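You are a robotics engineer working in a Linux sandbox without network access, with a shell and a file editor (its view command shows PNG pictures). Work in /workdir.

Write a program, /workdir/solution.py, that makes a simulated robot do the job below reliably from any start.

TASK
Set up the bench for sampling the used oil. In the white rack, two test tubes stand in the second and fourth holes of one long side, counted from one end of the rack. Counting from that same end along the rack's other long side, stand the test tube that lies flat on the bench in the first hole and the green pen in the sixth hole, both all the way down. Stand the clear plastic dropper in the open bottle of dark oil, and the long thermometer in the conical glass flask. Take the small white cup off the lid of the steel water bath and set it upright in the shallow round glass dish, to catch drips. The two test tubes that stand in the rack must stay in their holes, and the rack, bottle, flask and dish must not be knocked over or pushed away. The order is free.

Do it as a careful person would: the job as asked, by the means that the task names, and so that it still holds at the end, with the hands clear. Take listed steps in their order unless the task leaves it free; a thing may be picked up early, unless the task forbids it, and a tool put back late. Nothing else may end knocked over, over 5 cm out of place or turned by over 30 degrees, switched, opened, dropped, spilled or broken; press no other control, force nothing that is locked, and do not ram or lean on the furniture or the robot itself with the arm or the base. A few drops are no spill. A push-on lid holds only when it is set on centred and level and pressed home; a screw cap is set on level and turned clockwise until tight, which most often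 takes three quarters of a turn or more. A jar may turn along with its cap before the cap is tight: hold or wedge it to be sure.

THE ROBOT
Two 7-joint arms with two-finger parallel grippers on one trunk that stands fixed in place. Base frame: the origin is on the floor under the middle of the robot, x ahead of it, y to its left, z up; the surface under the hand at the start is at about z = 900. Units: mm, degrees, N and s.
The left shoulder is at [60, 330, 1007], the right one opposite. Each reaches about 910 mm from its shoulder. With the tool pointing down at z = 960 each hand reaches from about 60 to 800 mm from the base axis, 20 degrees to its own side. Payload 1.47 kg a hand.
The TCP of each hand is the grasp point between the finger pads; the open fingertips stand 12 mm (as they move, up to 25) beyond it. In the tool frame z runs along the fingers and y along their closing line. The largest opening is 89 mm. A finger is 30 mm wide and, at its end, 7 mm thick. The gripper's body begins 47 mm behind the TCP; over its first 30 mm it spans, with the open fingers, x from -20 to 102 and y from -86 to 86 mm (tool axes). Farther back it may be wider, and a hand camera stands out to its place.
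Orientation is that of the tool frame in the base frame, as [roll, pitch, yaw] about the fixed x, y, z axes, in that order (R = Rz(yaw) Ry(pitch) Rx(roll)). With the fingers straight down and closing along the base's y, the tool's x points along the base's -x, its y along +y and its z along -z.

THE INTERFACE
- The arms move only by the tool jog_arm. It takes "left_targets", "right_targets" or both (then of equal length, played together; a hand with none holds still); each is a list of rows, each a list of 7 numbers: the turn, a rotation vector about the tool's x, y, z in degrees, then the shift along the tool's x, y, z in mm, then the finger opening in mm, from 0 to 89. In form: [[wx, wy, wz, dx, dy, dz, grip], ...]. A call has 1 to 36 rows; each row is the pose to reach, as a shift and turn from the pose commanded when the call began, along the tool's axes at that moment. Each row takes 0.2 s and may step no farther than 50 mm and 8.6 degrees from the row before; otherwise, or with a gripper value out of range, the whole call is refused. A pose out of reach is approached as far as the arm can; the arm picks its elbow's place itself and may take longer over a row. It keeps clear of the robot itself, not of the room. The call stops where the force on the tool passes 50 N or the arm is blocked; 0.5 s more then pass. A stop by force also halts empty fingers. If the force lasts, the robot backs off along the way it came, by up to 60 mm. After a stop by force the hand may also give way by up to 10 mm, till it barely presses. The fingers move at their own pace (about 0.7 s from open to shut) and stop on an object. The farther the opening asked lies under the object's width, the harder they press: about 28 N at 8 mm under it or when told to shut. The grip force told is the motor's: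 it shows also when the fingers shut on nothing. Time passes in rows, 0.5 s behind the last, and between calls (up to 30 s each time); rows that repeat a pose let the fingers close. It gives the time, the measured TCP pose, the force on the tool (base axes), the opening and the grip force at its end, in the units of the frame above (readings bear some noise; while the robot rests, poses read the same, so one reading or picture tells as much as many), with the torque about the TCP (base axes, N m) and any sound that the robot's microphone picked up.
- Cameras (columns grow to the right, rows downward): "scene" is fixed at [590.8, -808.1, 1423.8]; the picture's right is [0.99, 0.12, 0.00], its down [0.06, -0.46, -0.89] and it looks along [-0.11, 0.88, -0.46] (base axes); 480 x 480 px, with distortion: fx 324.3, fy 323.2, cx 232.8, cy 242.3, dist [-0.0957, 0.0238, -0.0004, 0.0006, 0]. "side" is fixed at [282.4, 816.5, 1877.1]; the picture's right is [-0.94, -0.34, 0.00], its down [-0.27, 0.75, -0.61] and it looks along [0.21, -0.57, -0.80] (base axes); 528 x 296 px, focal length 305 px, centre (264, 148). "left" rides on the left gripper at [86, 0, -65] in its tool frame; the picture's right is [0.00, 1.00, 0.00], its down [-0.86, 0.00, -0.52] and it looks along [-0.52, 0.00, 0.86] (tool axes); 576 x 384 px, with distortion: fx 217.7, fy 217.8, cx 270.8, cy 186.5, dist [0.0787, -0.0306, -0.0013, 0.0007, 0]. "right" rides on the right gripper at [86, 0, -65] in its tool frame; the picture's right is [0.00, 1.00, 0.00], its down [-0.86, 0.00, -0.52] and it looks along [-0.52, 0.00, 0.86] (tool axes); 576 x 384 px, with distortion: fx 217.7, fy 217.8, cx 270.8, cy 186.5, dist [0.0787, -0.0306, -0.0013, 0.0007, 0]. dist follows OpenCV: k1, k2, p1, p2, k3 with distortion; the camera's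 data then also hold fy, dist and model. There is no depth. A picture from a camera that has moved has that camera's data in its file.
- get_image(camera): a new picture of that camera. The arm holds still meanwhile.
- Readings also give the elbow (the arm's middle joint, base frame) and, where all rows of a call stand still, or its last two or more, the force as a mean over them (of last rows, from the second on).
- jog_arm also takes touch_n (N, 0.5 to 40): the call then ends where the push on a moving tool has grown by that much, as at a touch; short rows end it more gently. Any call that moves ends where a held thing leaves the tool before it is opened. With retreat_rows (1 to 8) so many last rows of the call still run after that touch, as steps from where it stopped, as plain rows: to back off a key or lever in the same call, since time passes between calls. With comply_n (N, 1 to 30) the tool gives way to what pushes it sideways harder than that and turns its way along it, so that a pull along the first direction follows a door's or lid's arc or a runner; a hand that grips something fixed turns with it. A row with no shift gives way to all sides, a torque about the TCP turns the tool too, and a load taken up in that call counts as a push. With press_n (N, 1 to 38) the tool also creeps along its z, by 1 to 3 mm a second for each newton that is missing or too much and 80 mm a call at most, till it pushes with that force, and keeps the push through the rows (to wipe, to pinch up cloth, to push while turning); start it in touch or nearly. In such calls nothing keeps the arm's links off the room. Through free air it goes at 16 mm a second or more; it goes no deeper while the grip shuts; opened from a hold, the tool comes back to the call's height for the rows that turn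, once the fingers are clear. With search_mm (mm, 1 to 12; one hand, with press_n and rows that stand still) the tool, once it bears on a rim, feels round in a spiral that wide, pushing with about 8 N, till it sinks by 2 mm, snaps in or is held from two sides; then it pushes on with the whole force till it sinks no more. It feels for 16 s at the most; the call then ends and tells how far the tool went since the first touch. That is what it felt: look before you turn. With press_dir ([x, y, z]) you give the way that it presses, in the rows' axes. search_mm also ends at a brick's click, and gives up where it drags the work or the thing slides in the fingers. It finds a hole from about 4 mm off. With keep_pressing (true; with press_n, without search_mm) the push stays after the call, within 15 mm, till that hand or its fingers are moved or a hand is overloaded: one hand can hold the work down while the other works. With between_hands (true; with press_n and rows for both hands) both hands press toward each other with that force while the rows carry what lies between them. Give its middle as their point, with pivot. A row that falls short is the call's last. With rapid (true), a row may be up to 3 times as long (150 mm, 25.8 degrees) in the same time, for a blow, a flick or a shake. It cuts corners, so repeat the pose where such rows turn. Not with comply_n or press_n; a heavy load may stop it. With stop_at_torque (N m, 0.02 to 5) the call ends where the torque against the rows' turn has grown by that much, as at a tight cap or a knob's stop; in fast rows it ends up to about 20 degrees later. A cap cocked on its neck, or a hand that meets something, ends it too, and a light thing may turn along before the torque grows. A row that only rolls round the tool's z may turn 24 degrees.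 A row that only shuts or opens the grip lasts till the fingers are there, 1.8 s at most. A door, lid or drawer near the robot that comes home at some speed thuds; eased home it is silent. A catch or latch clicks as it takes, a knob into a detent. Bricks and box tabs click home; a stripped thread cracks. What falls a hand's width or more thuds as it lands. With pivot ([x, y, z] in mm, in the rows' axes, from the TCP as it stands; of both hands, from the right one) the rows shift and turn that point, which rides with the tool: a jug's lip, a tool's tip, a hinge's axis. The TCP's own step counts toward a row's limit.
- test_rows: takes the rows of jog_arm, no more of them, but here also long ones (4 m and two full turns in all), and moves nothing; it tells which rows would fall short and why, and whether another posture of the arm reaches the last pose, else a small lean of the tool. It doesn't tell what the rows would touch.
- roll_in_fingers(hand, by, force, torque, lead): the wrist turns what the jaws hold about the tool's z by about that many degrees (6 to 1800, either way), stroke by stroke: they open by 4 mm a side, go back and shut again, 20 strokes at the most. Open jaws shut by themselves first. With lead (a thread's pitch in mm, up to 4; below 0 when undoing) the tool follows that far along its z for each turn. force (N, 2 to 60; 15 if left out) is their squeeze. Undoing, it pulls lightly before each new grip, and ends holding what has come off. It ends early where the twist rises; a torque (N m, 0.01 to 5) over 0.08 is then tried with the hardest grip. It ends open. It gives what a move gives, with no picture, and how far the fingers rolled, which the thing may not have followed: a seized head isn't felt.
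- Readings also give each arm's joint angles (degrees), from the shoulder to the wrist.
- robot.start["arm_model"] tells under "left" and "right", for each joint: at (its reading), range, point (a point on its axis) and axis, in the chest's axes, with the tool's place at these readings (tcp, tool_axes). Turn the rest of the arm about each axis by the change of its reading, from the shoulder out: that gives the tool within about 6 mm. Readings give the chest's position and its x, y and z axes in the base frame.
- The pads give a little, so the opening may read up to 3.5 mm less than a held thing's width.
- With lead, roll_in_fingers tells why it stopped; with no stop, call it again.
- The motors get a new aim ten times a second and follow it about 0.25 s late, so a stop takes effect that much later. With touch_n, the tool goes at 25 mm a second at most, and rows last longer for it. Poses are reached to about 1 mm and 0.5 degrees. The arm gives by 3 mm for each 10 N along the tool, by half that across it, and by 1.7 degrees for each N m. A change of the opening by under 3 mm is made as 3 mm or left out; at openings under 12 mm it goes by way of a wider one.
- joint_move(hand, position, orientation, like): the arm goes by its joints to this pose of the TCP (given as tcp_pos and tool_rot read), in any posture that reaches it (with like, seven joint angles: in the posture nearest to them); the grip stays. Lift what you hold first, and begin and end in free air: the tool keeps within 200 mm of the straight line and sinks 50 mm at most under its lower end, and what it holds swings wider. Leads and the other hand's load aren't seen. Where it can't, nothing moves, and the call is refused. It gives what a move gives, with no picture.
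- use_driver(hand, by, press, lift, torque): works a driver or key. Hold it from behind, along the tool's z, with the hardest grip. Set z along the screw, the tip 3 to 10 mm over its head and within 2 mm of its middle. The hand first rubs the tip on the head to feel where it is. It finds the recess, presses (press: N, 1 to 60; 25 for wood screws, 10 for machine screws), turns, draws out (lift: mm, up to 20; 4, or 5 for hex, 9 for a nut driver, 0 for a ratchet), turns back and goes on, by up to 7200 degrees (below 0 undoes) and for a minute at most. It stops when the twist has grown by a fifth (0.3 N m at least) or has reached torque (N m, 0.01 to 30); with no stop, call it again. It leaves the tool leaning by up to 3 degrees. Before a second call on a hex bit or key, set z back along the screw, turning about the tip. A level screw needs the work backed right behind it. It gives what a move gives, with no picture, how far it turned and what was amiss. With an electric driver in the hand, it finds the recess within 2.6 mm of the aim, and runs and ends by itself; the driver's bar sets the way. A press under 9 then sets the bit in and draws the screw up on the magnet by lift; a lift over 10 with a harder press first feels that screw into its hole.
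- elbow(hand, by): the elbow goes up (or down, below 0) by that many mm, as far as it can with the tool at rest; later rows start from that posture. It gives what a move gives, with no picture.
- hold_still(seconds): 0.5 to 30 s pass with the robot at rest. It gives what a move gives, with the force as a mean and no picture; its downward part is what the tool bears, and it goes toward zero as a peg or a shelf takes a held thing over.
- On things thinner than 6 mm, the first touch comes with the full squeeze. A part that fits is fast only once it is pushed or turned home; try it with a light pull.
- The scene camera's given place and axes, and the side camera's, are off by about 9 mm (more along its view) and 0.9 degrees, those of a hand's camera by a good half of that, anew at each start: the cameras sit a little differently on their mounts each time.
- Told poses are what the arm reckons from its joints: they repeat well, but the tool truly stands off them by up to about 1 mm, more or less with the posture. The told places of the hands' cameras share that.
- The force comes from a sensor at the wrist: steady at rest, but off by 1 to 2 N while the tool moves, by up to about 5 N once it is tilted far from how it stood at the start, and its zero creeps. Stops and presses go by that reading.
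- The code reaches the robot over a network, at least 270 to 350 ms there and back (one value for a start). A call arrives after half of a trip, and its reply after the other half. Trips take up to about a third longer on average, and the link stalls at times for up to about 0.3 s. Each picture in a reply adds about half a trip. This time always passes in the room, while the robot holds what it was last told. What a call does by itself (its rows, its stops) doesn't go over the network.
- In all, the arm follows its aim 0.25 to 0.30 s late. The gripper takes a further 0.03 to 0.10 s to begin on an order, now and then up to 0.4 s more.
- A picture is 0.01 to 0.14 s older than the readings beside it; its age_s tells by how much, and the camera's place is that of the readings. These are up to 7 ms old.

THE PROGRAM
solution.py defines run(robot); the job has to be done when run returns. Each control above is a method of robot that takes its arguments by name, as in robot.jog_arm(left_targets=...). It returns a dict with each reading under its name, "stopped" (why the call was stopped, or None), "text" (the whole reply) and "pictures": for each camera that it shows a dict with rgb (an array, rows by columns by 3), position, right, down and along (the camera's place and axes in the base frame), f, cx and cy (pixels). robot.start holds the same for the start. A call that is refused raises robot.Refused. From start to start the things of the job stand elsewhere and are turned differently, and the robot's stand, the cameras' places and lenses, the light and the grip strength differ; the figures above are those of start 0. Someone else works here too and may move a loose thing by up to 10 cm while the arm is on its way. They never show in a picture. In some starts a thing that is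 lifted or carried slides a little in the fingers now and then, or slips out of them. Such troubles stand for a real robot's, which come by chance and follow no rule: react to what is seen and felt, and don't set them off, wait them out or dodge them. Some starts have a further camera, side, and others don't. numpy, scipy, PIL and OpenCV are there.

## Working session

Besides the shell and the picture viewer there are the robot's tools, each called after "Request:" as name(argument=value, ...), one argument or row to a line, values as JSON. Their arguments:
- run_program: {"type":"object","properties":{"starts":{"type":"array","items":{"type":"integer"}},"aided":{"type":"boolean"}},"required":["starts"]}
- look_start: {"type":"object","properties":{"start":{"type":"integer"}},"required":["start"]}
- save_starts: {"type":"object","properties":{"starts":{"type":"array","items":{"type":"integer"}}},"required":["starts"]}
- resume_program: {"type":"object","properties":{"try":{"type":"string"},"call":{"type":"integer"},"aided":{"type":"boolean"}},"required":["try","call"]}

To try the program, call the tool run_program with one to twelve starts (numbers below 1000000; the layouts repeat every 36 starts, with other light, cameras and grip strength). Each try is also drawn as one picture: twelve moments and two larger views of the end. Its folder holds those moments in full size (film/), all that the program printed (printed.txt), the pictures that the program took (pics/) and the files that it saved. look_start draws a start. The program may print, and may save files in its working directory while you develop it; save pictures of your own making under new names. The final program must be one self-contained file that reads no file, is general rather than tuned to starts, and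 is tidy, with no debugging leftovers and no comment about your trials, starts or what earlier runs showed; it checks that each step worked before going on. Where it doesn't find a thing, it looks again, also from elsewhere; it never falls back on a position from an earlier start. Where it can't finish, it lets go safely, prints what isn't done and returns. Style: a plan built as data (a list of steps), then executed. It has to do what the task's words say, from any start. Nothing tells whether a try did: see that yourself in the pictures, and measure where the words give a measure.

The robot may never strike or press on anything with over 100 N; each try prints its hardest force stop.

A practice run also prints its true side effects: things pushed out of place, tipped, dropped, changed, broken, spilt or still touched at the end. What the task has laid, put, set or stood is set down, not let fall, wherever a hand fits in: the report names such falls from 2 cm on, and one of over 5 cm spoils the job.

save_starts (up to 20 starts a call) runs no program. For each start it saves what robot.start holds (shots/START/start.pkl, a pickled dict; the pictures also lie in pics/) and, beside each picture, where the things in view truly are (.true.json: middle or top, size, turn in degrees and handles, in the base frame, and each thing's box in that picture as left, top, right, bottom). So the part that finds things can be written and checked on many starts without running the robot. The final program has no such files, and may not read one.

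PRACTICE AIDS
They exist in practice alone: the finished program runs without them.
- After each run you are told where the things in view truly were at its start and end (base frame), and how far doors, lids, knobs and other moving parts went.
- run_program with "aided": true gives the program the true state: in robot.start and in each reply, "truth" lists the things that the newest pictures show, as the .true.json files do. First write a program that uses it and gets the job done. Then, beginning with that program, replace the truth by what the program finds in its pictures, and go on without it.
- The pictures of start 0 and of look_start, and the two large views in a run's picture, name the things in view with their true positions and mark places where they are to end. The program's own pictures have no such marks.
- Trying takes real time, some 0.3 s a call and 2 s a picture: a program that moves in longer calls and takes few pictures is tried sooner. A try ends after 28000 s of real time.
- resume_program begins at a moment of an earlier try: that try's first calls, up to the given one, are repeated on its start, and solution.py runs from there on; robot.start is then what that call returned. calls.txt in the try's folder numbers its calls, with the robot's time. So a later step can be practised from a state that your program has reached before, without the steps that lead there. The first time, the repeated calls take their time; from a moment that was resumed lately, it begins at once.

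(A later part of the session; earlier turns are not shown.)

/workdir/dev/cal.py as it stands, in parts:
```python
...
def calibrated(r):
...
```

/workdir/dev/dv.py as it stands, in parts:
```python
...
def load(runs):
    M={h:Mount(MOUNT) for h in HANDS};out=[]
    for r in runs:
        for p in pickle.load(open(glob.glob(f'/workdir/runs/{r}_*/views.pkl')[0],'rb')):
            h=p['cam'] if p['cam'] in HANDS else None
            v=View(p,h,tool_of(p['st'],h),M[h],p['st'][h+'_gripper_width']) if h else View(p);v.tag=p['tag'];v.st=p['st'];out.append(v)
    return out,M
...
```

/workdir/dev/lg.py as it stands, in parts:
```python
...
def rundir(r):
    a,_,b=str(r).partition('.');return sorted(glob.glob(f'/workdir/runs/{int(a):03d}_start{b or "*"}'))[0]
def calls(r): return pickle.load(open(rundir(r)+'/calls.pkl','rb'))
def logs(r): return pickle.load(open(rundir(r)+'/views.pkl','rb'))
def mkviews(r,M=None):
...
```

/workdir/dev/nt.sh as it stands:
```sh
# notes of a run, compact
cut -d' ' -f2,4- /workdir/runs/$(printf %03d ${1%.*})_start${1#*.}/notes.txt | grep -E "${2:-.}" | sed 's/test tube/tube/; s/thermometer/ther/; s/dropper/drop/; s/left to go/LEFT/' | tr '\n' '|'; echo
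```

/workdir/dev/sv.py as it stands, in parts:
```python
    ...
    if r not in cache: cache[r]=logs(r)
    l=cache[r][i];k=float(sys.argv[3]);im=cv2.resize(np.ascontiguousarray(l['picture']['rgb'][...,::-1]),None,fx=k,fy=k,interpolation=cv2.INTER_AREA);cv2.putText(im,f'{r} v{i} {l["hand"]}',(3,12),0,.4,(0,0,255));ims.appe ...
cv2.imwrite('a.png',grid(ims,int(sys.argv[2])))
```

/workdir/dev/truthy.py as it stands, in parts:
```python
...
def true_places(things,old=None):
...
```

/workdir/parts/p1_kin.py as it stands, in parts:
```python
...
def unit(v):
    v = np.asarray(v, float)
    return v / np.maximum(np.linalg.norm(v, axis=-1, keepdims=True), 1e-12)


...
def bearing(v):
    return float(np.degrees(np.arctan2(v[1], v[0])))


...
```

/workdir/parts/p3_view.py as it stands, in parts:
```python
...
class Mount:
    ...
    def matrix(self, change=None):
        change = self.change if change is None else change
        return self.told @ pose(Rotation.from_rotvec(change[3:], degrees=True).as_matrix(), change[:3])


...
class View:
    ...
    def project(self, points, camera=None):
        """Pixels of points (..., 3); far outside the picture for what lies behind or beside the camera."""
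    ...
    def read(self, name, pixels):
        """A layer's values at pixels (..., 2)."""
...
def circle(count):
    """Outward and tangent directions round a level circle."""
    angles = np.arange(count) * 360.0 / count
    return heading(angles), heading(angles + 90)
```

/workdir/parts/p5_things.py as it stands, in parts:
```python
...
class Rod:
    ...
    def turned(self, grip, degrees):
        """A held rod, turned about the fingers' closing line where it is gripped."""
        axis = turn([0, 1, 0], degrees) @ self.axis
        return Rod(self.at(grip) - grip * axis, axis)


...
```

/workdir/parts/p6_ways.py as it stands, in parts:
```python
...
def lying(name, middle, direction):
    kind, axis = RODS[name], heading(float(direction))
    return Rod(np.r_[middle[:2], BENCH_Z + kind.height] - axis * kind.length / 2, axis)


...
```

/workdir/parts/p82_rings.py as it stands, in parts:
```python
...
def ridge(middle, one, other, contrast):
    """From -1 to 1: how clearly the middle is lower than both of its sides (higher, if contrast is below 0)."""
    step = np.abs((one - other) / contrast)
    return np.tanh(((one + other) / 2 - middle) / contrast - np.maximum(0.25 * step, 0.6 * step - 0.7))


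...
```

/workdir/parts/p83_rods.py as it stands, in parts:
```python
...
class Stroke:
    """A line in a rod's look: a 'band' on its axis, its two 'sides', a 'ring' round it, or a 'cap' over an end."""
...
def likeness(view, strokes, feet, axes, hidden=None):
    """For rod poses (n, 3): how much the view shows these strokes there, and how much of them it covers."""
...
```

```bash
cd /workdir; for s in 300 301 302 305; do bash dev/nt.sh 11.$s; echo; done; cat dev/u2.py dev/cal.py dev/u8.py; ls runs | tr '\n' ' '
```

```text
v14 rack 0.64|v17 standing tubes 0.66|v17 bottle e2.1 0.52 1.0|v17 flask e2.1 0.42 1.0|v17 dish e1.8 0.45 1.0|v17 pen e1,-0.4,1d 0.78 0.27|v17 ther e5,-1.1,-0d 0.61 0.25|v17 drop e-11,-3.0,1d 0.56 0.25|v17 tube e1,-2.4,0d 0.57 0.24|v17 grasp tube 14.8 left g122 p15|v18 lies tube e-1,1.6,-1d 0.77 1.0 4.3|v19 lies tube e-11,3.3,-4d 0.32 1.0 10.5|v21 tube e-2,1.5,-0d 0.76 0.31|v21 grasp tube 14.9 left g122 p15|v22 lies tube e-1,1.4,-0d 0.79 1.0 1.5|v23 lies tube e-12,6.6,-1d 0.08 1.0 13.0|v23 grip tube -1.6 16.0|v24 stands rack e2.2 0.64 0.79|v25 over rack 0.13 0.13|v26 LEFT tube 0.00 -2.0|v27 in place tube 0.20|v27 grasp pen 13.8 right g114 p0|v28 lies pen e-2,0.1,0d 0.80 1.0 3.0|v29 lies pen e-3,-0.9,0d 0.80 1.0 1.8|v29 grip pen -0.90 12.1|v30 stands rack e0.5 0.49 2.2|v31 over rack 0.01 0.02|v32 LEFT pen 0.00 -2.7|v33 in place pen 0.52|v33 grasp drop 27.9 right g137 p0|v34 lies drop e-2,2.5,0d 0.47 1.0 10.5|v35 lies drop e5,0.8,1d 0.63 1.0 7.7|v35 grasp drop 29.8 right g137 p0|v36 lies drop e2,2.3,1d 0.56 1.0 3.3|v37 lies drop e5,0.3,1d 0.61 1.0 3.6|v37 grip drop -1.2 12.8|v38 stands bottle e2.8 0.52 1.2|v39 over bottle 0.00 0.09|v40 LEFT drop 0.00 -2.6|v41 in place drop 0.34|v42 cup e2.2 0.34 1.0|v43 cup e1.4 0.40 1.0|v44 cup e0.6 0.34 1.0|v45 cup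 e0.7 0.27 1.0|v46 cup e232.0 0.08 1.0|v47 cup e358.9 0.07 1.0|v59 cup e428.1 0.03 1.0|v60 cup e1180.8 0.03 1.0|v60 SETBACK Setback the cup is not to be seen|v61 cup e2.0 0.42 1.0|v61 cup left 45|v62 stands cup e1.5 0.71|v63 stands cup e0.7 0.73|v64 stands dish e0.7 0.60 1.8|v65 over dish 0.00 0.13|v65 LEFT cup -0.72|v66 in place cup 0.60|v66 grasp ther 21.4 right g255 p0|v67 lies ther e0,2.4,-0d 0.73 1.0 5.7|v68 lies ther e0,0.9,-1d 0.65 0.78 1.5|v68 grip ther -1.1 10.8|v68 refused joint_move it found no way there; nothing moved|v69 stands flask e1.5 0.48 0.86|v69 refused joint_move it found no way there; nothing moved|v70 over flask 0.00 0.00|v71 LEFT ther 0.00 2.6|v72 in place ther 0.55|

v14 rack 0.64|v17 standing tubes 0.78|v17 bottle e1.2 0.55 1.0|v17 flask e0.6 0.24 1.0|v18 flask e0.5 0.25 1.0|v19 flask e0.9 0.26 1.0|v20 flask e0.2 0.27 1.0|v20 dish e1.4 0.43 1.0|v20 pen e0,-2.6,0d 0.75 0.26|v20 ther e2,0.8,-0d 0.61 0.26|v20 drop e-1,1.6,-1d 0.65 0.30|v20 tube e1,0.2,-0d 0.60 0.16|v20 grasp tube 16.0 left g110 p0|v21 lies tube e9,0.7,-0d 0.45 1.0 7.5|v22 lies tube e-2,0.8,-0d 0.79 1.0 10.5|v24 tube e0,-0.8,-0d 0.69 0.22|v24 grasp tube 15.9 left g110 p0|v25 lies tube e-3,0.7,-0d 0.80 1.0 3.4|v26 lies tube e-3,0.2,-1d 0.66 1.0 0.50|v26 grip tube -1.4 16.1|v27 stands rack e1.4 0.57 0.44|v28 over rack 0.00 0.10|v29 LEFT tube 0.00 67.2|v30 LEFT tube 6.0 64.8|v31 LEFT tube -6.0 67.7|v32 LEFT tube 12.0 -2.1|v33 in place tube 0.32|v33 grasp pen inf None None|v33 shift pen 31.2 right g71 p-20|v34 lies pen e-1,-2.2,0d 0.80 1.0 1.6|v35 lies pen e-1,-2.1,-0d 0.81 1.0 0.04|v35 grip pen -1.4 9.9|v35 grasp pen 15.9 right g114 p12|v36 lies pen e-3,-1.3,-1d 0.84 1.0 1.8|v37 lies pen e-6,-1.4,-1d 0.78 1.0 3.0|v37 grip pen -1.2 12.1|v38 stands rack e0.6 0.58 0.15|v39 over rack 0.05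 0.05|v40 LEFT pen 0.00 -5.2|v41 in place pen 0.58|v41 grasp drop 31.0 right g137 p25|v42 lies drop e-1,0.6,-0d 0.86 1.0 1.00|v43 lies drop e-1,0.5,0d 0.56 1.0 0.10|v43 grip drop -1.7 12.7|v44 stands bottle e0.7 0.68 0.93|v45 over bottle 0.08 0.09|v46 LEFT drop 0.00 -2.7|v47 in place drop 0.50|v48 cup e2.0 0.53 1.0|v48 cup left 45|v49 stands cup e0.4 0.74|v50 stands cup e0.8 0.74|v51 stands dish e1.4 0.64 2.0|v52 over dish 0.00 0.11|v52 LEFT cup -1.6|v53 in place cup 0.66|v53 grasp ther 14.8 right g195 p0|v54 lies ther e2,0.8,-0d 0.68 1.0 0.00|v55 lies ther e2,0.3,-0d 0.66 0.78 0.50|v55 grip ther -1.9 10.8|v55 refused joint_move it found no way there; nothing moved|v56 stands flask e1.4 0.45 1.5|v56 refused joint_move it found no way there; nothing moved|v57 over flask 0.00 0.00|v58 LEFT ther 0.00 1.4|v59 in place ther 0.48|

v14 rack 0.63|v17 standing tubes 0.75|v17 bottle e1.2 0.51 1.0|v17 flask e0.5 0.26 1.0|v18 flask e0.4 0.27 1.0|v19 flask e0.3 0.29 1.0|v20 flask e0.4 0.30 1.0|v20 dish e1.9 0.56 1.0|v20 pen e-3,0.2,-0d 0.83 0.29|v20 ther e2,1.5,0d 0.80 0.34|v20 drop e-8,-1.1,0d 0.65 0.31|v20 tube e0,-0.8,-0d 0.58 0.22|v20 grasp tube 19.3 left g122 p15|v21 lies tube e14,-0.4,1d 0.24 1.0 13.5|v22 lies tube e-7,4.9,2d 0.24 1.0 21.7|v24 tube e0,0.6,-1d 0.53 0.19|v24 grasp tube 19.1 left g122 p15|v25 lies tube e21,-0.1,0d 0.33 1.0 21.0|v27 tube e0,0.6,-0d 0.49 0.16|v27 grasp tube 19.4 left g122 p15|v28 lies tube e17,-0.4,0d 0.34 1.0 16.5|v29 lies tube e-4,5.0,1d 0.19 1.0 6.3|v29 grip tube -1.4 16.1|v30 stands rack e1.3 0.58 0.90|v31 over rack 0.14 0.14|v32 LEFT tube 0.00 -2.4|v33 in place tube 0.15|v34 in place tube 0.46|v34 grasp pen 24.6 right g114 p45 cf|v35 lies pen e-0,-0.9,-0d 0.86 1.0 3.2|v36 lies pen e-2,-1.8,-1d 0.86 1.0 1.8|v36 grip pen -1.4 12.1|v37 stands rack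 e0.9 0.65 1.5|v38 over rack 0.53 0.53|v39 LEFT pen 0.00 -1.6|v40 in place pen 0.48|v40 grasp drop 29.1 right g137 p0|v41 lies drop e-4,0.7,0d 0.71 1.0 4.8|v42 lies drop e-2,-0.3,0d 0.61 1.0 1.8|v42 grip drop -1.3 12.7|v42 refused joint_move it found no way there; nothing moved|v43 stands bottle e2.2 0.60 2.0|v44 over bottle 0.00 0.00|v45 LEFT drop 0.00 -3.2|v46 in place drop 0.49|v47 cup e1.7 0.31 1.0|v48 cup e0.7 0.41 1.0|v49 cup e0.7 0.52 1.0|v49 cup left 45|v50 stands cup e2.0 0.72|v51 stands cup e1.9 0.73|v52 stands dish e1.4 0.75 2.2|v53 over dish 0.00 0.14|v53 LEFT cup -0.82|v54 in place cup 0.65|v54 grasp ther 23.4 right g195 p24|v55 lies ther e1,-0.0,0d 0.64 0.75 2.1|v56 lies ther e1,-0.5,-0d 0.82 1.0 0.50|v56 grip ther -1.1 10.8|v57 stands flask e0.8 0.56 0.35|v58 over flask 0.08 0.12|v59 LEFT ther 0.00 0.19|v60 in place ther 0.51|

v15 rack 0.64|v18 standing tubes 0.90|v18 bottle e0.9 0.43 1.0|v18 flask e1.5 0.53 1.0|v18 dish e1.7 0.63 1.0|v18 pen e0,0.3,-0d 0.78 0.27|v18 ther e1,1.5,0d 0.56 0.25|v18 drop e-1,-0.5,1d 0.70 0.34|v18 tube e57,2.4,2d 0.41 0.28|v18 grasp tube 23.1 right g110 p0|v19 lies tube e60,-0.1,1d 0.52 1.0 4.0|v20 lies tube e48,0.0,-1d 0.38 1.0 12.0|v22 tube e1,0.8,-0d 0.46 0.31|v22 grasp tube 22.6 left g122 p15|v23 lies tube e-2,-1.2,-0d 0.35 1.0 3.6|v24 lies tube e-1,0.3,-0d 0.38 1.0 2.1|v24 grip tube -1.7 16.0|v25 stands rack e1.8 0.55 1.3|v26 over rack 0.10 0.10|v27 LEFT tube 0.00 -1.3|v28 in place tube 0.18|v29 in place tube 0.51|v29 grasp pen 15.9 right g114 p0|v30 lies pen e-1,-1.2,0d 0.81 1.0 2.1|v31 lies pen e-3,-1.2,-0d 0.78 1.0 1.5|v31 grip pen -1.9 12.0|v32 stands rack e2.6 0.53 3.0|v33 over rack 0.00 0.02|v34 LEFT pen 0.00 -3.1|v35 in place pen 0.54|v35 grasp drop inf None None|v35 shift drop 39.9 right g54 p-20|v36 lies drop e-1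,-0.4,1d 0.74 1.0 0.10|v37 lies drop e-1,-0.9,2d 0.56 1.0 0.50|v37 grip drop -1.7 6.8|v37 missed drop -1.7|v39 drop e-1,2.0,-2d 0.66 0.31|v39 grasp drop inf None None|v39 shift drop 39.1 right g78 p-20 cf|v40 lies drop e1,0.5,1d 0.79 0.95 2.1|v41 lies drop e-13,-1.1,1d 0.39 1.0 13.6|v43 drop e-2,2.8,-2d 0.65 0.31|v43 grasp drop inf None None|v43 shift drop 39.4 right g78 p-20|v44 lies drop e-1,-0.7,1d 0.70 1.0 3.8|v45 lies drop e-1,-1.2,1d 0.62 1.0 0.50|v45 grip drop -1.6 7.2|v45 missed drop -1.6|v47 drop e-1,2.4,-2d 0.65 0.30|v47 grasp drop inf None None|v47 shift drop 39.9 right g54 p-20|v48 lies drop e-1,-0.6,2d 0.71 1.0 3.0|v49 lies drop e-1,-0.1,2d 0.57 1.0 0.50|v49 grip drop -1.6 6.8|v49 missed drop -1.6|v51 drop e-2,2.9,-3d 0.68 0.35|v51 grasp drop inf None None|v51 shift drop 40.1 right g54 p-20|v52 lies drop e-2,-0.6,1d 0.73 1.0 3.5|v53 lies drop e-2,-0.6,1d 0.58 1.0 0.01|v53 grip drop -2.0 6.8|v53 missed drop -2.0|v55 drop e-1,3.1,-3d 0.66 0.29|v55 grasp drop inf None None|v55 shift drop 40.3 right g54 p-20|v56 lies drop e-1,0.1,1d 0.70 1.0 3.0|v57 lies drop e-1,-0.4,1d 0.56 1.0 0.50|v57 grip drop -1.8 6.8|v57 missed drop -1.8|v59 drop e-0,3.4,-2d 0.66 0.31|v59 grasp drop inf None None|v59 shift drop 41.2 right g54 p-20 cf|v60 lies drop e-0,1.0,1d 0.83 1.0 2.5|v61 lies drop e-3,-0.5,2d 0.52 1.0 3.3|v61 grip drop -1.7 6.8|v61 missed drop -1.7|v63 drop e-2,3.1,-3d 0.65 0.30|v63 SETBACK Setback there is no way to take the drop|v63 grasp drop inf None None|v63 shift drop 41.4 right g54 p-20 cf|v64 lies drop e-3,1.6,0d 0.78 1.0 2.2|v65 lies drop e-3,-0.4,2d 0.55 1.0 2.0|v65 grip drop -1.5 6.8|v65 missed drop -1.5|v67 drop e-1,2.0,-3d 0.66 0.34|v67 grasp drop inf None None|v67 shift drop 41.6 right g54 p-20 cf|v68 lies drop e-2,0.9,0d 0.78 1.0 1.9|v69 lies drop e-14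,-0.5,1d 0.43 1.0 12.1|v71 drop e-1,2.8,-3d 0.64 0.29|v71 grasp drop inf None None|v71 shift drop 41.5 right g54 p-20 cf|v72 lies drop e0,1.4,0d 0.79 1.0 2.0|v73 lies drop e-15,-0.5,1d 0.39 1.0 15.1|v73 grip drop -1.7 7.2|v73 missed drop -1.7|v75 drop e-1,2.0,-0d 0.66 0.32|v75 grasp drop 33.9 left g137 p25|v76 lies drop e-4,-0.6,0d 0.60 1.0 4.0|v77 lies drop e2,-0.6,0d 0.40 1.0 6.0|v77 grip drop -1.7 12.8|v77 refused joint_move it found no way there; nothing moved|v78 stands bottle e0.8 0.41 1.6|v79 over bottle 0.07 0.10|v80 LEFT drop 0.00 121.1|v81 LEFT drop 9.0 -3.5|v82 in place drop 0.38|v83 cup e1.7 0.36 1.0|v84 cup e1.3 0.42 1.0|v85 cup e1.3 0.38 1.0|v86 cup e1.3 0.29 1.0|v87 cup e276.7 0.09 1.0|v88 cup e354.0 0.07 1.0|v100 cup e286.7 0.03 1.0|v101 cup e286.1 0.03 1.0|v101 SETBACK Setback the cup is not to be seen|v102 cup e2.7 0.40 1.0|v103 cup e1.8 0.48 1.0|v103 cup left 45|v104 stands cup e0.0 0.70|v105 stands cup e0.7 0.74|v106 stands dish e1.3 0.76 0.48|v107 over dish 0.00 0.12|v107 LEFT cup -1.6|v108 in place cup 0.72|v108 grasp ther 17.0 right g195 p12|v109 lies ther e1,0.5,0d 0.73 0.82 1.0|v110 lies ther e2,0.5,0d 0.81 0.96 1.5|v110 grip ther -1.3 10.8|v111 stands flask e1.5 0.44 1.6|v112 over flask 0.13 0.13|v113 LEFT ther 0.00 2.6|v114 in place ther 0.57|

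from cal import *
def rerr(a,b,n):
    d=a.at(RODS[n].length/2)-b.at(RODS[n].length/2);return '%.0f,%.1f,%.1f'%(d@b.axis,d@np.cross(UP,b.axis),wrap(bearing(a.axis)-bearing(b.axis)))
if __name__=='__main__':
 for r in eval(sys.argv[1]):
    vs,M=calibrated(r);T=first_truth(r);B=Bench(room_of(startno(r)));yaw=bearing(B.frame[:3,0])
    sv=[v for v in vs if is_survey(v)];B.places.update({n:T[n] for n in('rack','bottle','flask','dish')})
    out=[];t=time.time()
    for n in('pen','thermometer','dropper','test tube'):
        scr=B.screens(('rack','bottle','dish','pen','thermometer','dropper'))
        ok=lambda P:(gap(np.concatenate([P,0*P[...,:1]],-1)[...,None,:],scr)>3)&((apply(np.linalg.inv(B.frame),P)[...,0]>BENCH_EDGE+3))
        s=n[:3]
        rod,sc,lead=search_rod(sv,n,apply(B.frame,[660,70,0]),(700,1100),yaw,scr,ok)
        F=search_rod.dbg[2];far=lambda f:np.linalg.norm(f[0].at(RODS[n].length/2)-T[n].at(RODS[n].length/2))>60
        s+=f' {rerr(rod,T[n],n)} {sc:.2f}({lead:.2f})/{max([f[1] for f in F if far(f)],default=0):.2f} #{[far(f) for f in F+[(T[n],)]].index(False)}'
        c=[v for v in vs if v.tag=='close '+n]
        if c:
            rod,sc,lead=search_rod(c,n,T[n].at(RODS[n].length/2),400,0,scr,ok);F=search_rod.dbg[2]
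            s+=f' c {rerr(rod,T[n],n)} {sc:.2f}({lead:.2f})/{max([f[1] for f in F if far(f)],default=0):.2f}'
        out.append(s);B.places[n]=T[n]
    print(r,' | '.join(out),'%.0fs'%(time.time()-t),flush=True)
from lg import *
def startno(r): return int(rundir(r).split('start')[-1])
def first_truth(r): return true_places(LAY[startno(r)%36])
def is_survey(v): return v.hand and (v.call==0 or 'survey' in v.tag or 'find_rack' in v.tag)
def calibrated(r):
    vs,M=mkviews(r);P=first_truth(r);f=rundir(r)+'/mounts.pkl'
    if os.path.exists(f):
        for h,c in pickle.load(open(f,'rb')).items(): M[h].change=c
        return vs,M
    for v in vs[:4]:
        if v.hand and v.call==0: fit_mount_to_fingers(v)
    for v in vs: v.layers={}
    w=Worker.__new__(Worker);w.rack_visit=0;fr=P['rack'].frame
    for v in vs:
        if is_survey(v) and v.worth(fr[:3,3],2.8)>.6: w.sight_rack(v,fr)
    refit_mounts([M[h] for h in HANDS])
    for v in vs: v.layers={}
    pickle.dump({h:M[h].change for h in HANDS},open(f,'wb'))
    return vs,M
R10=[f'10.{s}' for s in range(200,208)];R9=['8','9.100','9.115','9.130','9.159']
from cal import *
from u2 import rerr
# hover and low views: fit from a disturbed truth, and from a place 70 mm off
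rng=np.random.default_rng(0)
for r in eval(sys.argv[1]):
    vs,M=calibrated(r);T=first_truth(r);B=Bench(room_of(startno(r)));B.places.update(T);out=[]
    for i,v in enumerate(vs):
        if not(v.hand and ('still_lies' in v.tag or 'take_rod locate' in v.tag)): continue
        P=true_places(v.truth);n=min([n for n in RODS if n in P],key=lambda n:Capsule(P[n].foot,P[n].at(RODS[n].length),0).distance(v.tool[:3,3]*[1,1,0]+[0,0,905]))
        if n not in sys.argv[2]: continue
        B.places.update({k:P[k] for k in RODS if k in P})
        t=P[n];m=middle_of(n,t);g=lying(n,m+rng.uniform(-3,3,3),bearing(t.axis)+rng.uniform(-1.5,1.5))
        rod,s,c=fit_lying(v,n,g,B.screens_for(n));f=[fit_lying(v,n,lying(n,m+55*heading(a+bearing(t.axis)),bearing(t.axis)),B.screens_for(n)) for a in(0.,50.,130.,180.,230.,310.)]
        f=[x[1]/x[2] if x[2]>.3 else 0 for x in f]
        out.append(f'v{i} {n[:3]} z{v.tool[2,3]-900:.0f} {rerr(rod,t,n)} {s/c:.2f}/{max(f[0],f[3]):.2f}/{max(f[1:3]+f[4:]):.2f}')
    print(r,' | '.join(out[:9]))
003_start0 004_start0 005_start0 006_start0 007_start0 008_start1 009_start100 009_start115 009_start130 009_start159 010_start200 010_start201 010_start202 010_start203 010_start204 010_start205 010_start206 010_start207 011_start300 011_start301 011_start302 011_start305 
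```

```bash
cd /workdir/dev; cat sv.py lg.py; cat > hv.py <<'E'
from cal import *
# crops of held views with the expected rod drawn
ims=[]
for r,i in eval(sys.argv[1]):
    vs,M=calibrated(r);v=vs[i];L=pickle.load(open(rundir(r)+'/views.pkl','rb'));h=L[i]['hold']
    im=cv2.resize(v.rgb[0:300,200:340],None,fx=3,fy=3,interpolation=cv2.INTER_CUBIC).copy()
    if h and h['rod'] is not None:
        for t in(-6,0,6):
            rod=h['rod'].turned(h['grasp'].grip,t)
            for d in(0,RODS[h['name']].length):
                p=(v.project(rod.at(np.array([d]))+[0,14,0],v.mount.matrix())[0]+.5-[200,0])*3
                cv2.circle(im,(int(p[0]),int(p[1])),3,(255,0,0) if t==0 else (0,160,0),-1)
    cv2.putText(im,f'{r} v{i}',(5,890),0,.7,(255,255,0),2);ims.append(im)
cv2.imwrite('a.png',np.hstack(ims)[...,::-1])
E
python hv.py "[('11.301',27),('11.301',28),('11.301',29),('11.300',25)]"
```

```text
# show views: sv.py "[(run,idx),...]" cols scale
from cal import *
ims=[];cache={}
for r,i in eval(sys.argv[1]):
    if r not in cache: cache[r]=logs(r)
    l=cache[r][i];k=float(sys.argv[3]);im=cv2.resize(np.ascontiguousarray(l['picture']['rgb'][...,::-1]),None,fx=k,fy=k,interpolation=cv2.INTER_AREA);cv2.putText(im,f'{r} v{i} {l["hand"]}',(3,12),0,.4,(0,0,255));ims.append(im)
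cv2.imwrite('a.png',grid(ims,int(sys.argv[2])))
from truthy import *
def rundir(r):
    a,_,b=str(r).partition('.');return sorted(glob.glob(f'/workdir/runs/{int(a):03d}_start{b or "*"}'))[0]
def calls(r): return pickle.load(open(rundir(r)+'/calls.pkl','rb'))
def logs(r): return pickle.load(open(rundir(r)+'/views.pkl','rb'))
def mkviews(r,M=None):
    M=M or {h:Mount(MOUNT) for h in HANDS};out=[]
    for l in logs(r):
        v=View(l['picture'],l['hand'],l['tool'],M.get(l['hand']),l['opening'],l['load']);v.tag=l['tag'];v.truth=l['truth'];v.call=l['call'];out.append(v)
    return out,M
def sheet(vs,idx,cols=3,k=1,out='a.png'):
    ims=[]
    for i in idx:
        im=big(vs[i],k);cv2.putText(im,f"{i} {vs[i].hand} {vs[i].tag[-30:]}",(3,14),0,.45,(0,0,255));ims.append(im)
    cv2.imwrite(out,grid(ims,cols))
def inhand(r):
    """pose of the things near a hand, in its tool frame, call by call"""
    for i,(n,k,rd,T,dt) in enumerate(calls(r)):
        if 'time' not in rd or not T or n=='get_image': continue
        for h in HANDS:
            if rd[h+'_finger_force']<5: continue
            I=np.linalg.inv(tool_of(rd,h))
            for t in T:
                nm=NAMES.get(t['name'],t['name'])
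                if nm in RODS:
                    rod=true_rod(nm,t).moved(I);s=-(rod.foot-[0,0,20])@rod.axis
                    if np.linalg.norm(rod.at(np.clip(s,0,RODS[nm].length))-[0,0,20])<25: yield i+1,n,h,nm,rod,rd
                elif nm=='cup' and np.linalg.norm(apply(I,t['centre']))<50: yield i+1,n,h,nm,Rod(apply(I,t['centre']),np.array([0,0,t['tilt']])),rd
if __name__=='__main__':
    if sys.argv[1]=='hand':
        for i,n,h,nm,rod,rd in inhand(sys.argv[2]): print(i,n[:3],h[0],nm[:4],rod.foot.round(),round(np.degrees(np.arctan2(rod.axis[2],rod.axis[0]))) if nm!='cup' else rod.axis[2],rd[h+'_gripper_width'],rd[h+'_finger_force'])
    if sys.argv[1]=='list':
        print([(i,l['hand'],l['tag'].split()[-2:]) for i,l in enumerate(logs(sys.argv[2]))])
    if sys.argv[1]=='show': sheet(mkviews(sys.argv[2])[0],eval(sys.argv[3]),int(sys.argv[4]),float(sys.argv[5]))
```

View /workdir/dev/a.png

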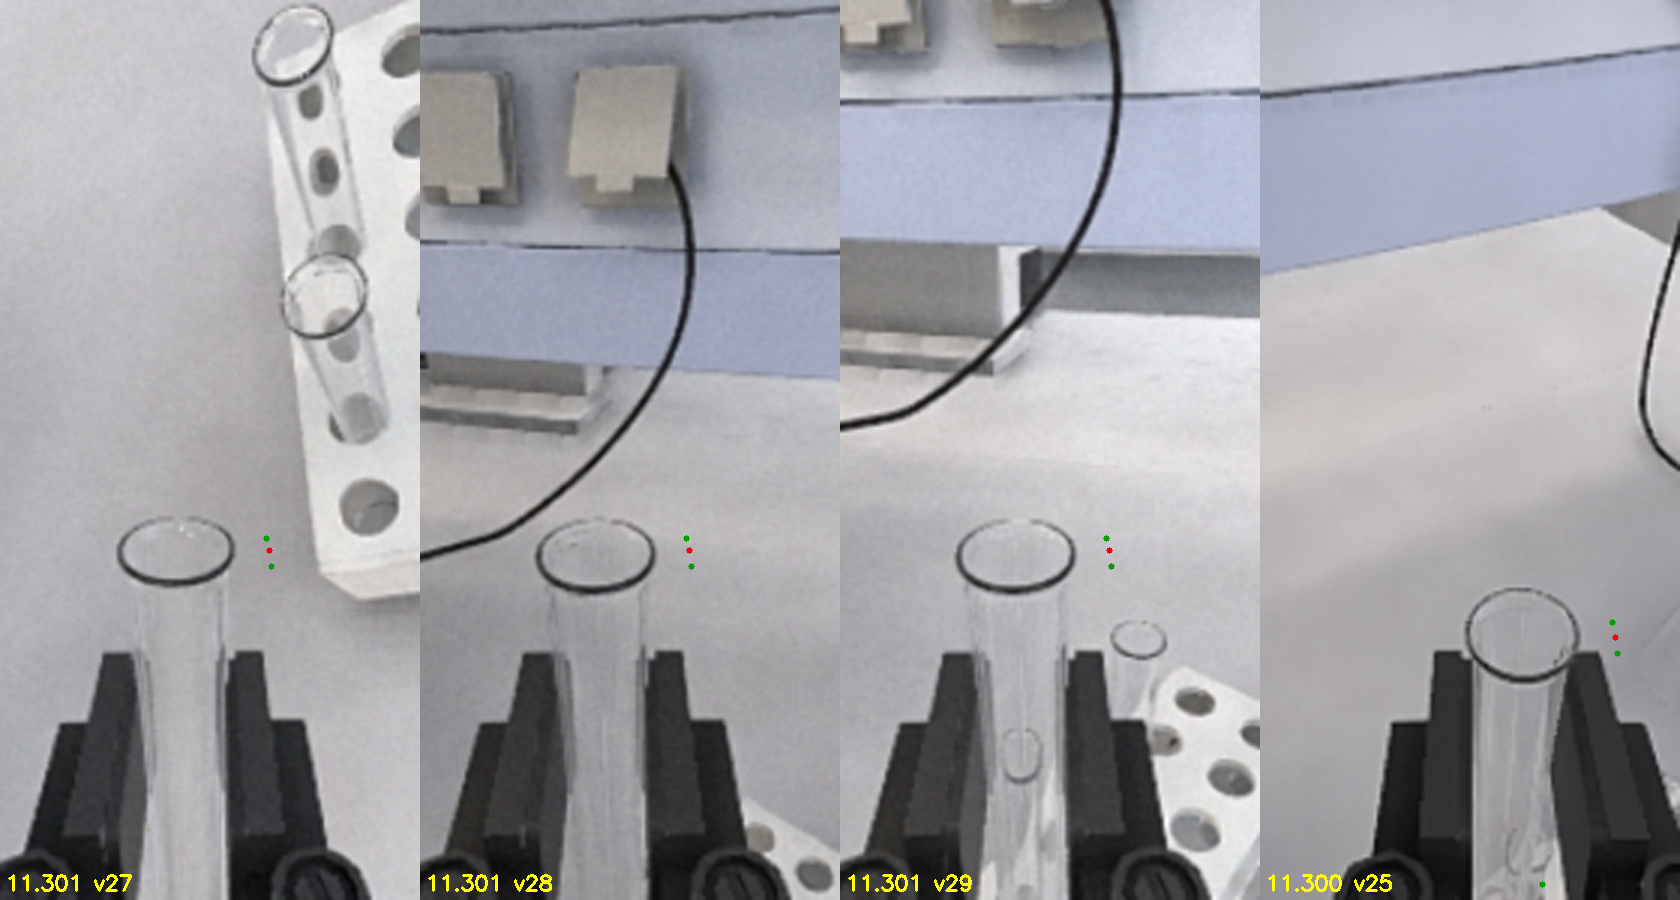

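```bash
cd /workdir/dev; sed -i 's/v.rgb\[0:300,200:340\]/v.rgb[154:384,200:340]/; s/-\[200,0\]/-[200,154]/; s/(5,890)/(5,25)/' hv.py; python hv.py "[('11.301',28),('11.301',29),('11.301',32),('11.300',26)]"
```

```text
(no output)
```

View /workdir/dev/a.png

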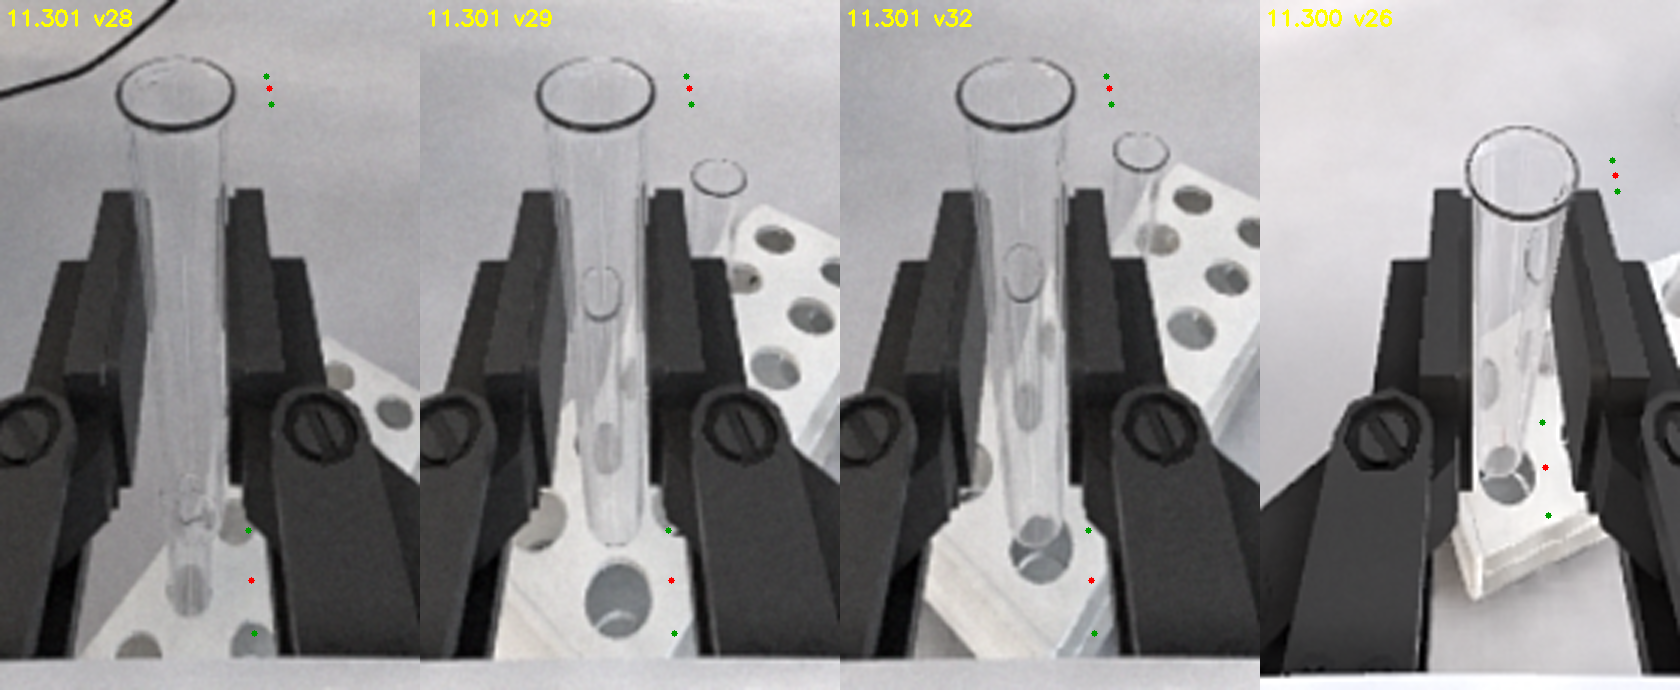

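```bash
cd /workdir/dev; python sv.py "[('11.302',21),('11.302',22),('11.300',18),('11.300',19),('11.305',23),('11.305',24)]" 2 1.2
```

```text
(no output)
```

View /workdir/dev/a.png

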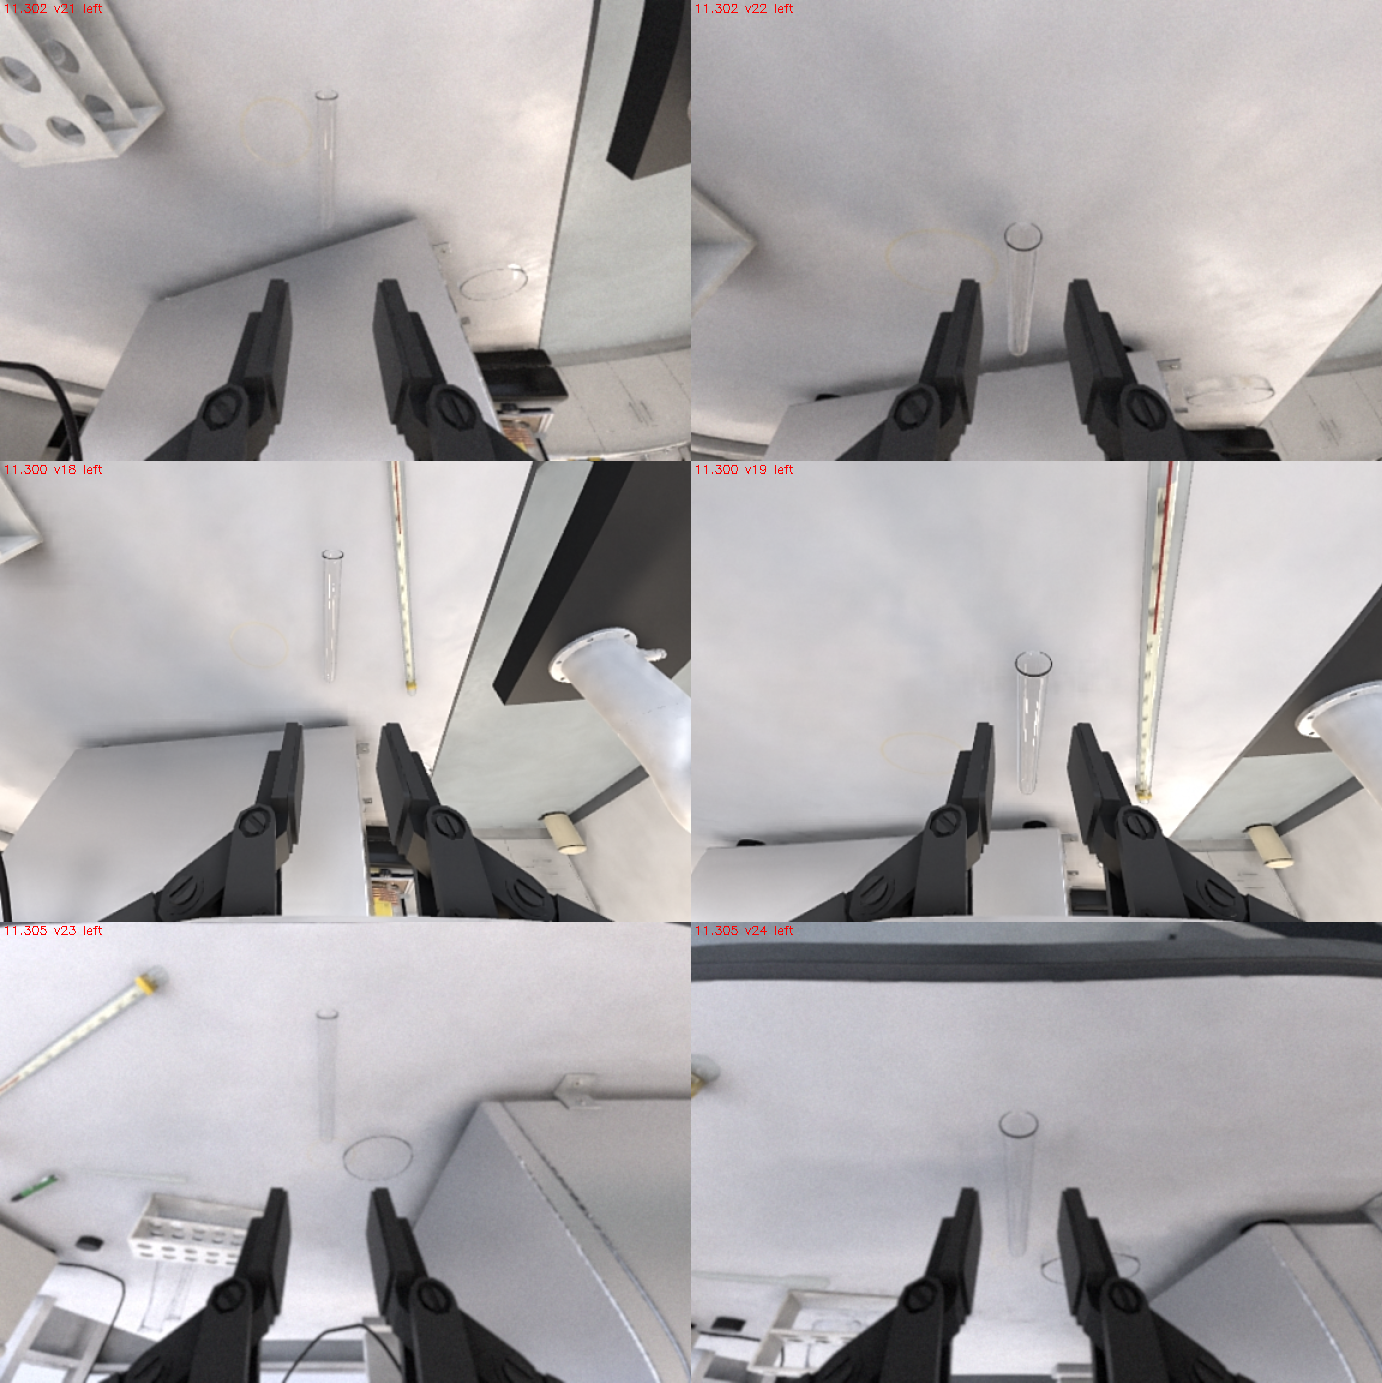

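```bash
cd /workdir/dev; cat > u9.py <<'E'
from cal import *
# full rim fit on hover/low views: best (along, aside, height, radius)
for r,idx in [('11.302',(21,22,25,28,29)),('11.300',(18,19,22,23)),('11.305',(23,24)),('11.301',(21,22,25,26))]:
    vs,M=calibrated(r)
    for i in idx:
        v=vs[i];t=true_places(v.truth)['test tube'];ax=unit(t.axis*[1,1,0]);sd=np.cross(UP,ax)
        a=np.radians(np.arange(0,360,10.));out=np.outer(np.cos(a),sd)+np.outer(np.sin(a),UP);tan=np.outer(-np.sin(a),sd)+np.outer(np.cos(a),UP)
        G=np.array(list(product(np.arange(-6,6.1,.5),np.arange(-4,4.1,.5),[8.2,9],[7.4,7.8,8.2,8.6,9])))
        C=t.at(149)*[1,1,0]+G[:,:1]*ax+G[:,1:2]*sd+(900+G[:,2:3])*UP
        P=C[:,None]+G[:,3,None,None]*out
        A=2.5*unit(np.cross(tan,v.eye-C[0]))
        val=ridge(*v.read('light',v.project(np.stack([P,P+A,P-A]))),.15)
        k=val.mean(1).argmax()
        comp=[float(likeness(v,[Stroke(s.shape,s.span,s.radius,s.beside,s.layer,s.contrast,1)],lying('test tube',C[k]-74*ax,bearing(ax)).foot[None],ax[None])[0][0]) for s in LOOKS['test tube']]
        print(r,i,G[k],'%.2f'%val[k].mean(),val[k].reshape(6,6).mean(1).round(1),np.round(comp,1))
E
python u9.py
```

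```text
11.302 21 [-0.5 -1.   9.   8.2] 0.64 [ 0.9  1.   1.   0.5 -0.   0.6] [ 0.5  0.2  0.9 -0.1 -0.5 -0.  -0.5 -0.1]
11.302 22 [ 0.  -1.   8.2  8.6] 0.77 [ 1.   1.   0.9  0.9 -0.   0.8] [-0.2 -0.5  1.  -0.1 -0.5 -0.3  1.   0.1]
11.302 25 [-0.5 -1.   8.2  8.2] 0.64 [1.  0.9 0.9 0.6 0.1 0.4] [ 0.6  0.3  0.9 -0.1 -0.5  0.  -0.5 -0. ]
11.302 28 [-1.  -1.   9.   8.2] 0.65 [1.  0.8 1.  0.6 0.  0.5] [ 0.6  0.3  0.9 -0.1 -0.5  0.  -0.5 -0.1]
11.302 29 [ 0.  -0.5  8.2  8.6] 0.80 [ 1.   1.   1.   0.9 -0.   0.9] [-0.1 -0.3  1.  -0.1 -0.5 -0.1  0.9 -0.4]
11.300 18 [0.5 1.  9.  8.6] 0.75 [ 1.   1.   1.   0.8 -0.   0.7] [ 0.3  0.3  1.  -0.   0.4 -0.1 -0.2 -0.1]
11.300 19 [2.  0.5 9.  8.6] 0.81 [1.  1.  1.  0.9 0.  0.9] [ 0.3 -0.2  1.  -0.1 -0.3 -0.1 -0.5 -0.5]
11.300 22 [1.  0.5 8.2 8.2] 0.61 [0.8 0.9 0.9 0.5 0.1 0.5] [ 0.3  0.5  0.7 -0.5  0.3 -0.   0.  -0.2]
11.300 23 [2.  0.  8.2 8.6] 0.81 [ 1.   1.   1.   0.9 -0.   0.9] [ 0.1 -0.2  1.  -0.1 -0.4 -0.  -0.5 -0.5]
11.305 23 [-2.  -2.   8.2  8.2] 0.56 [0.8 0.8 0.9 0.5 0.  0.3] [ 0.5 -0.1  0.9 -0.1  0.1 -0.1 -0.1 -0. ]
11.305 24 [ 0.  -1.   8.2  8.6] 0.76 [0.9 1.  1.  0.8 0.1 0.7] [ 0.3 -0.   1.  -0.1 -0.4 -0.1 -0.5 -0.3]
11.301 21 [-2.   0.5  9.   7.4] 0.36 [ 0.8  0.6  0.8  0.5 -0.8  0.2] [ 0.5  0.7  0.9 -0.5 -0.3 -0.1 -0.3 -0.4]
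11.301 22 [0.  0.  9.  8.6] 0.81 [1.  1.  1.  0.9 0.2 0.8] [ 0.2  0.7  1.  -0.1  0.1 -0.2 -0.4 -0.5]
11.301 25 [-3.   1.   8.2  7.4] 0.36 [ 0.7  0.1  0.7  0.6 -0.3  0.5] [ 0.7  0.7  0.8 -0.5 -0.  -0.1 -0.3 -0.3]
11.301 26 [-1.  -0.5  8.2  8.6] 0.75 [1.  1.  1.  0.8 0.  0.7] [ 0.2  0.7  1.   0.1 -0.  -0.1 -0.5 -0.5]
```

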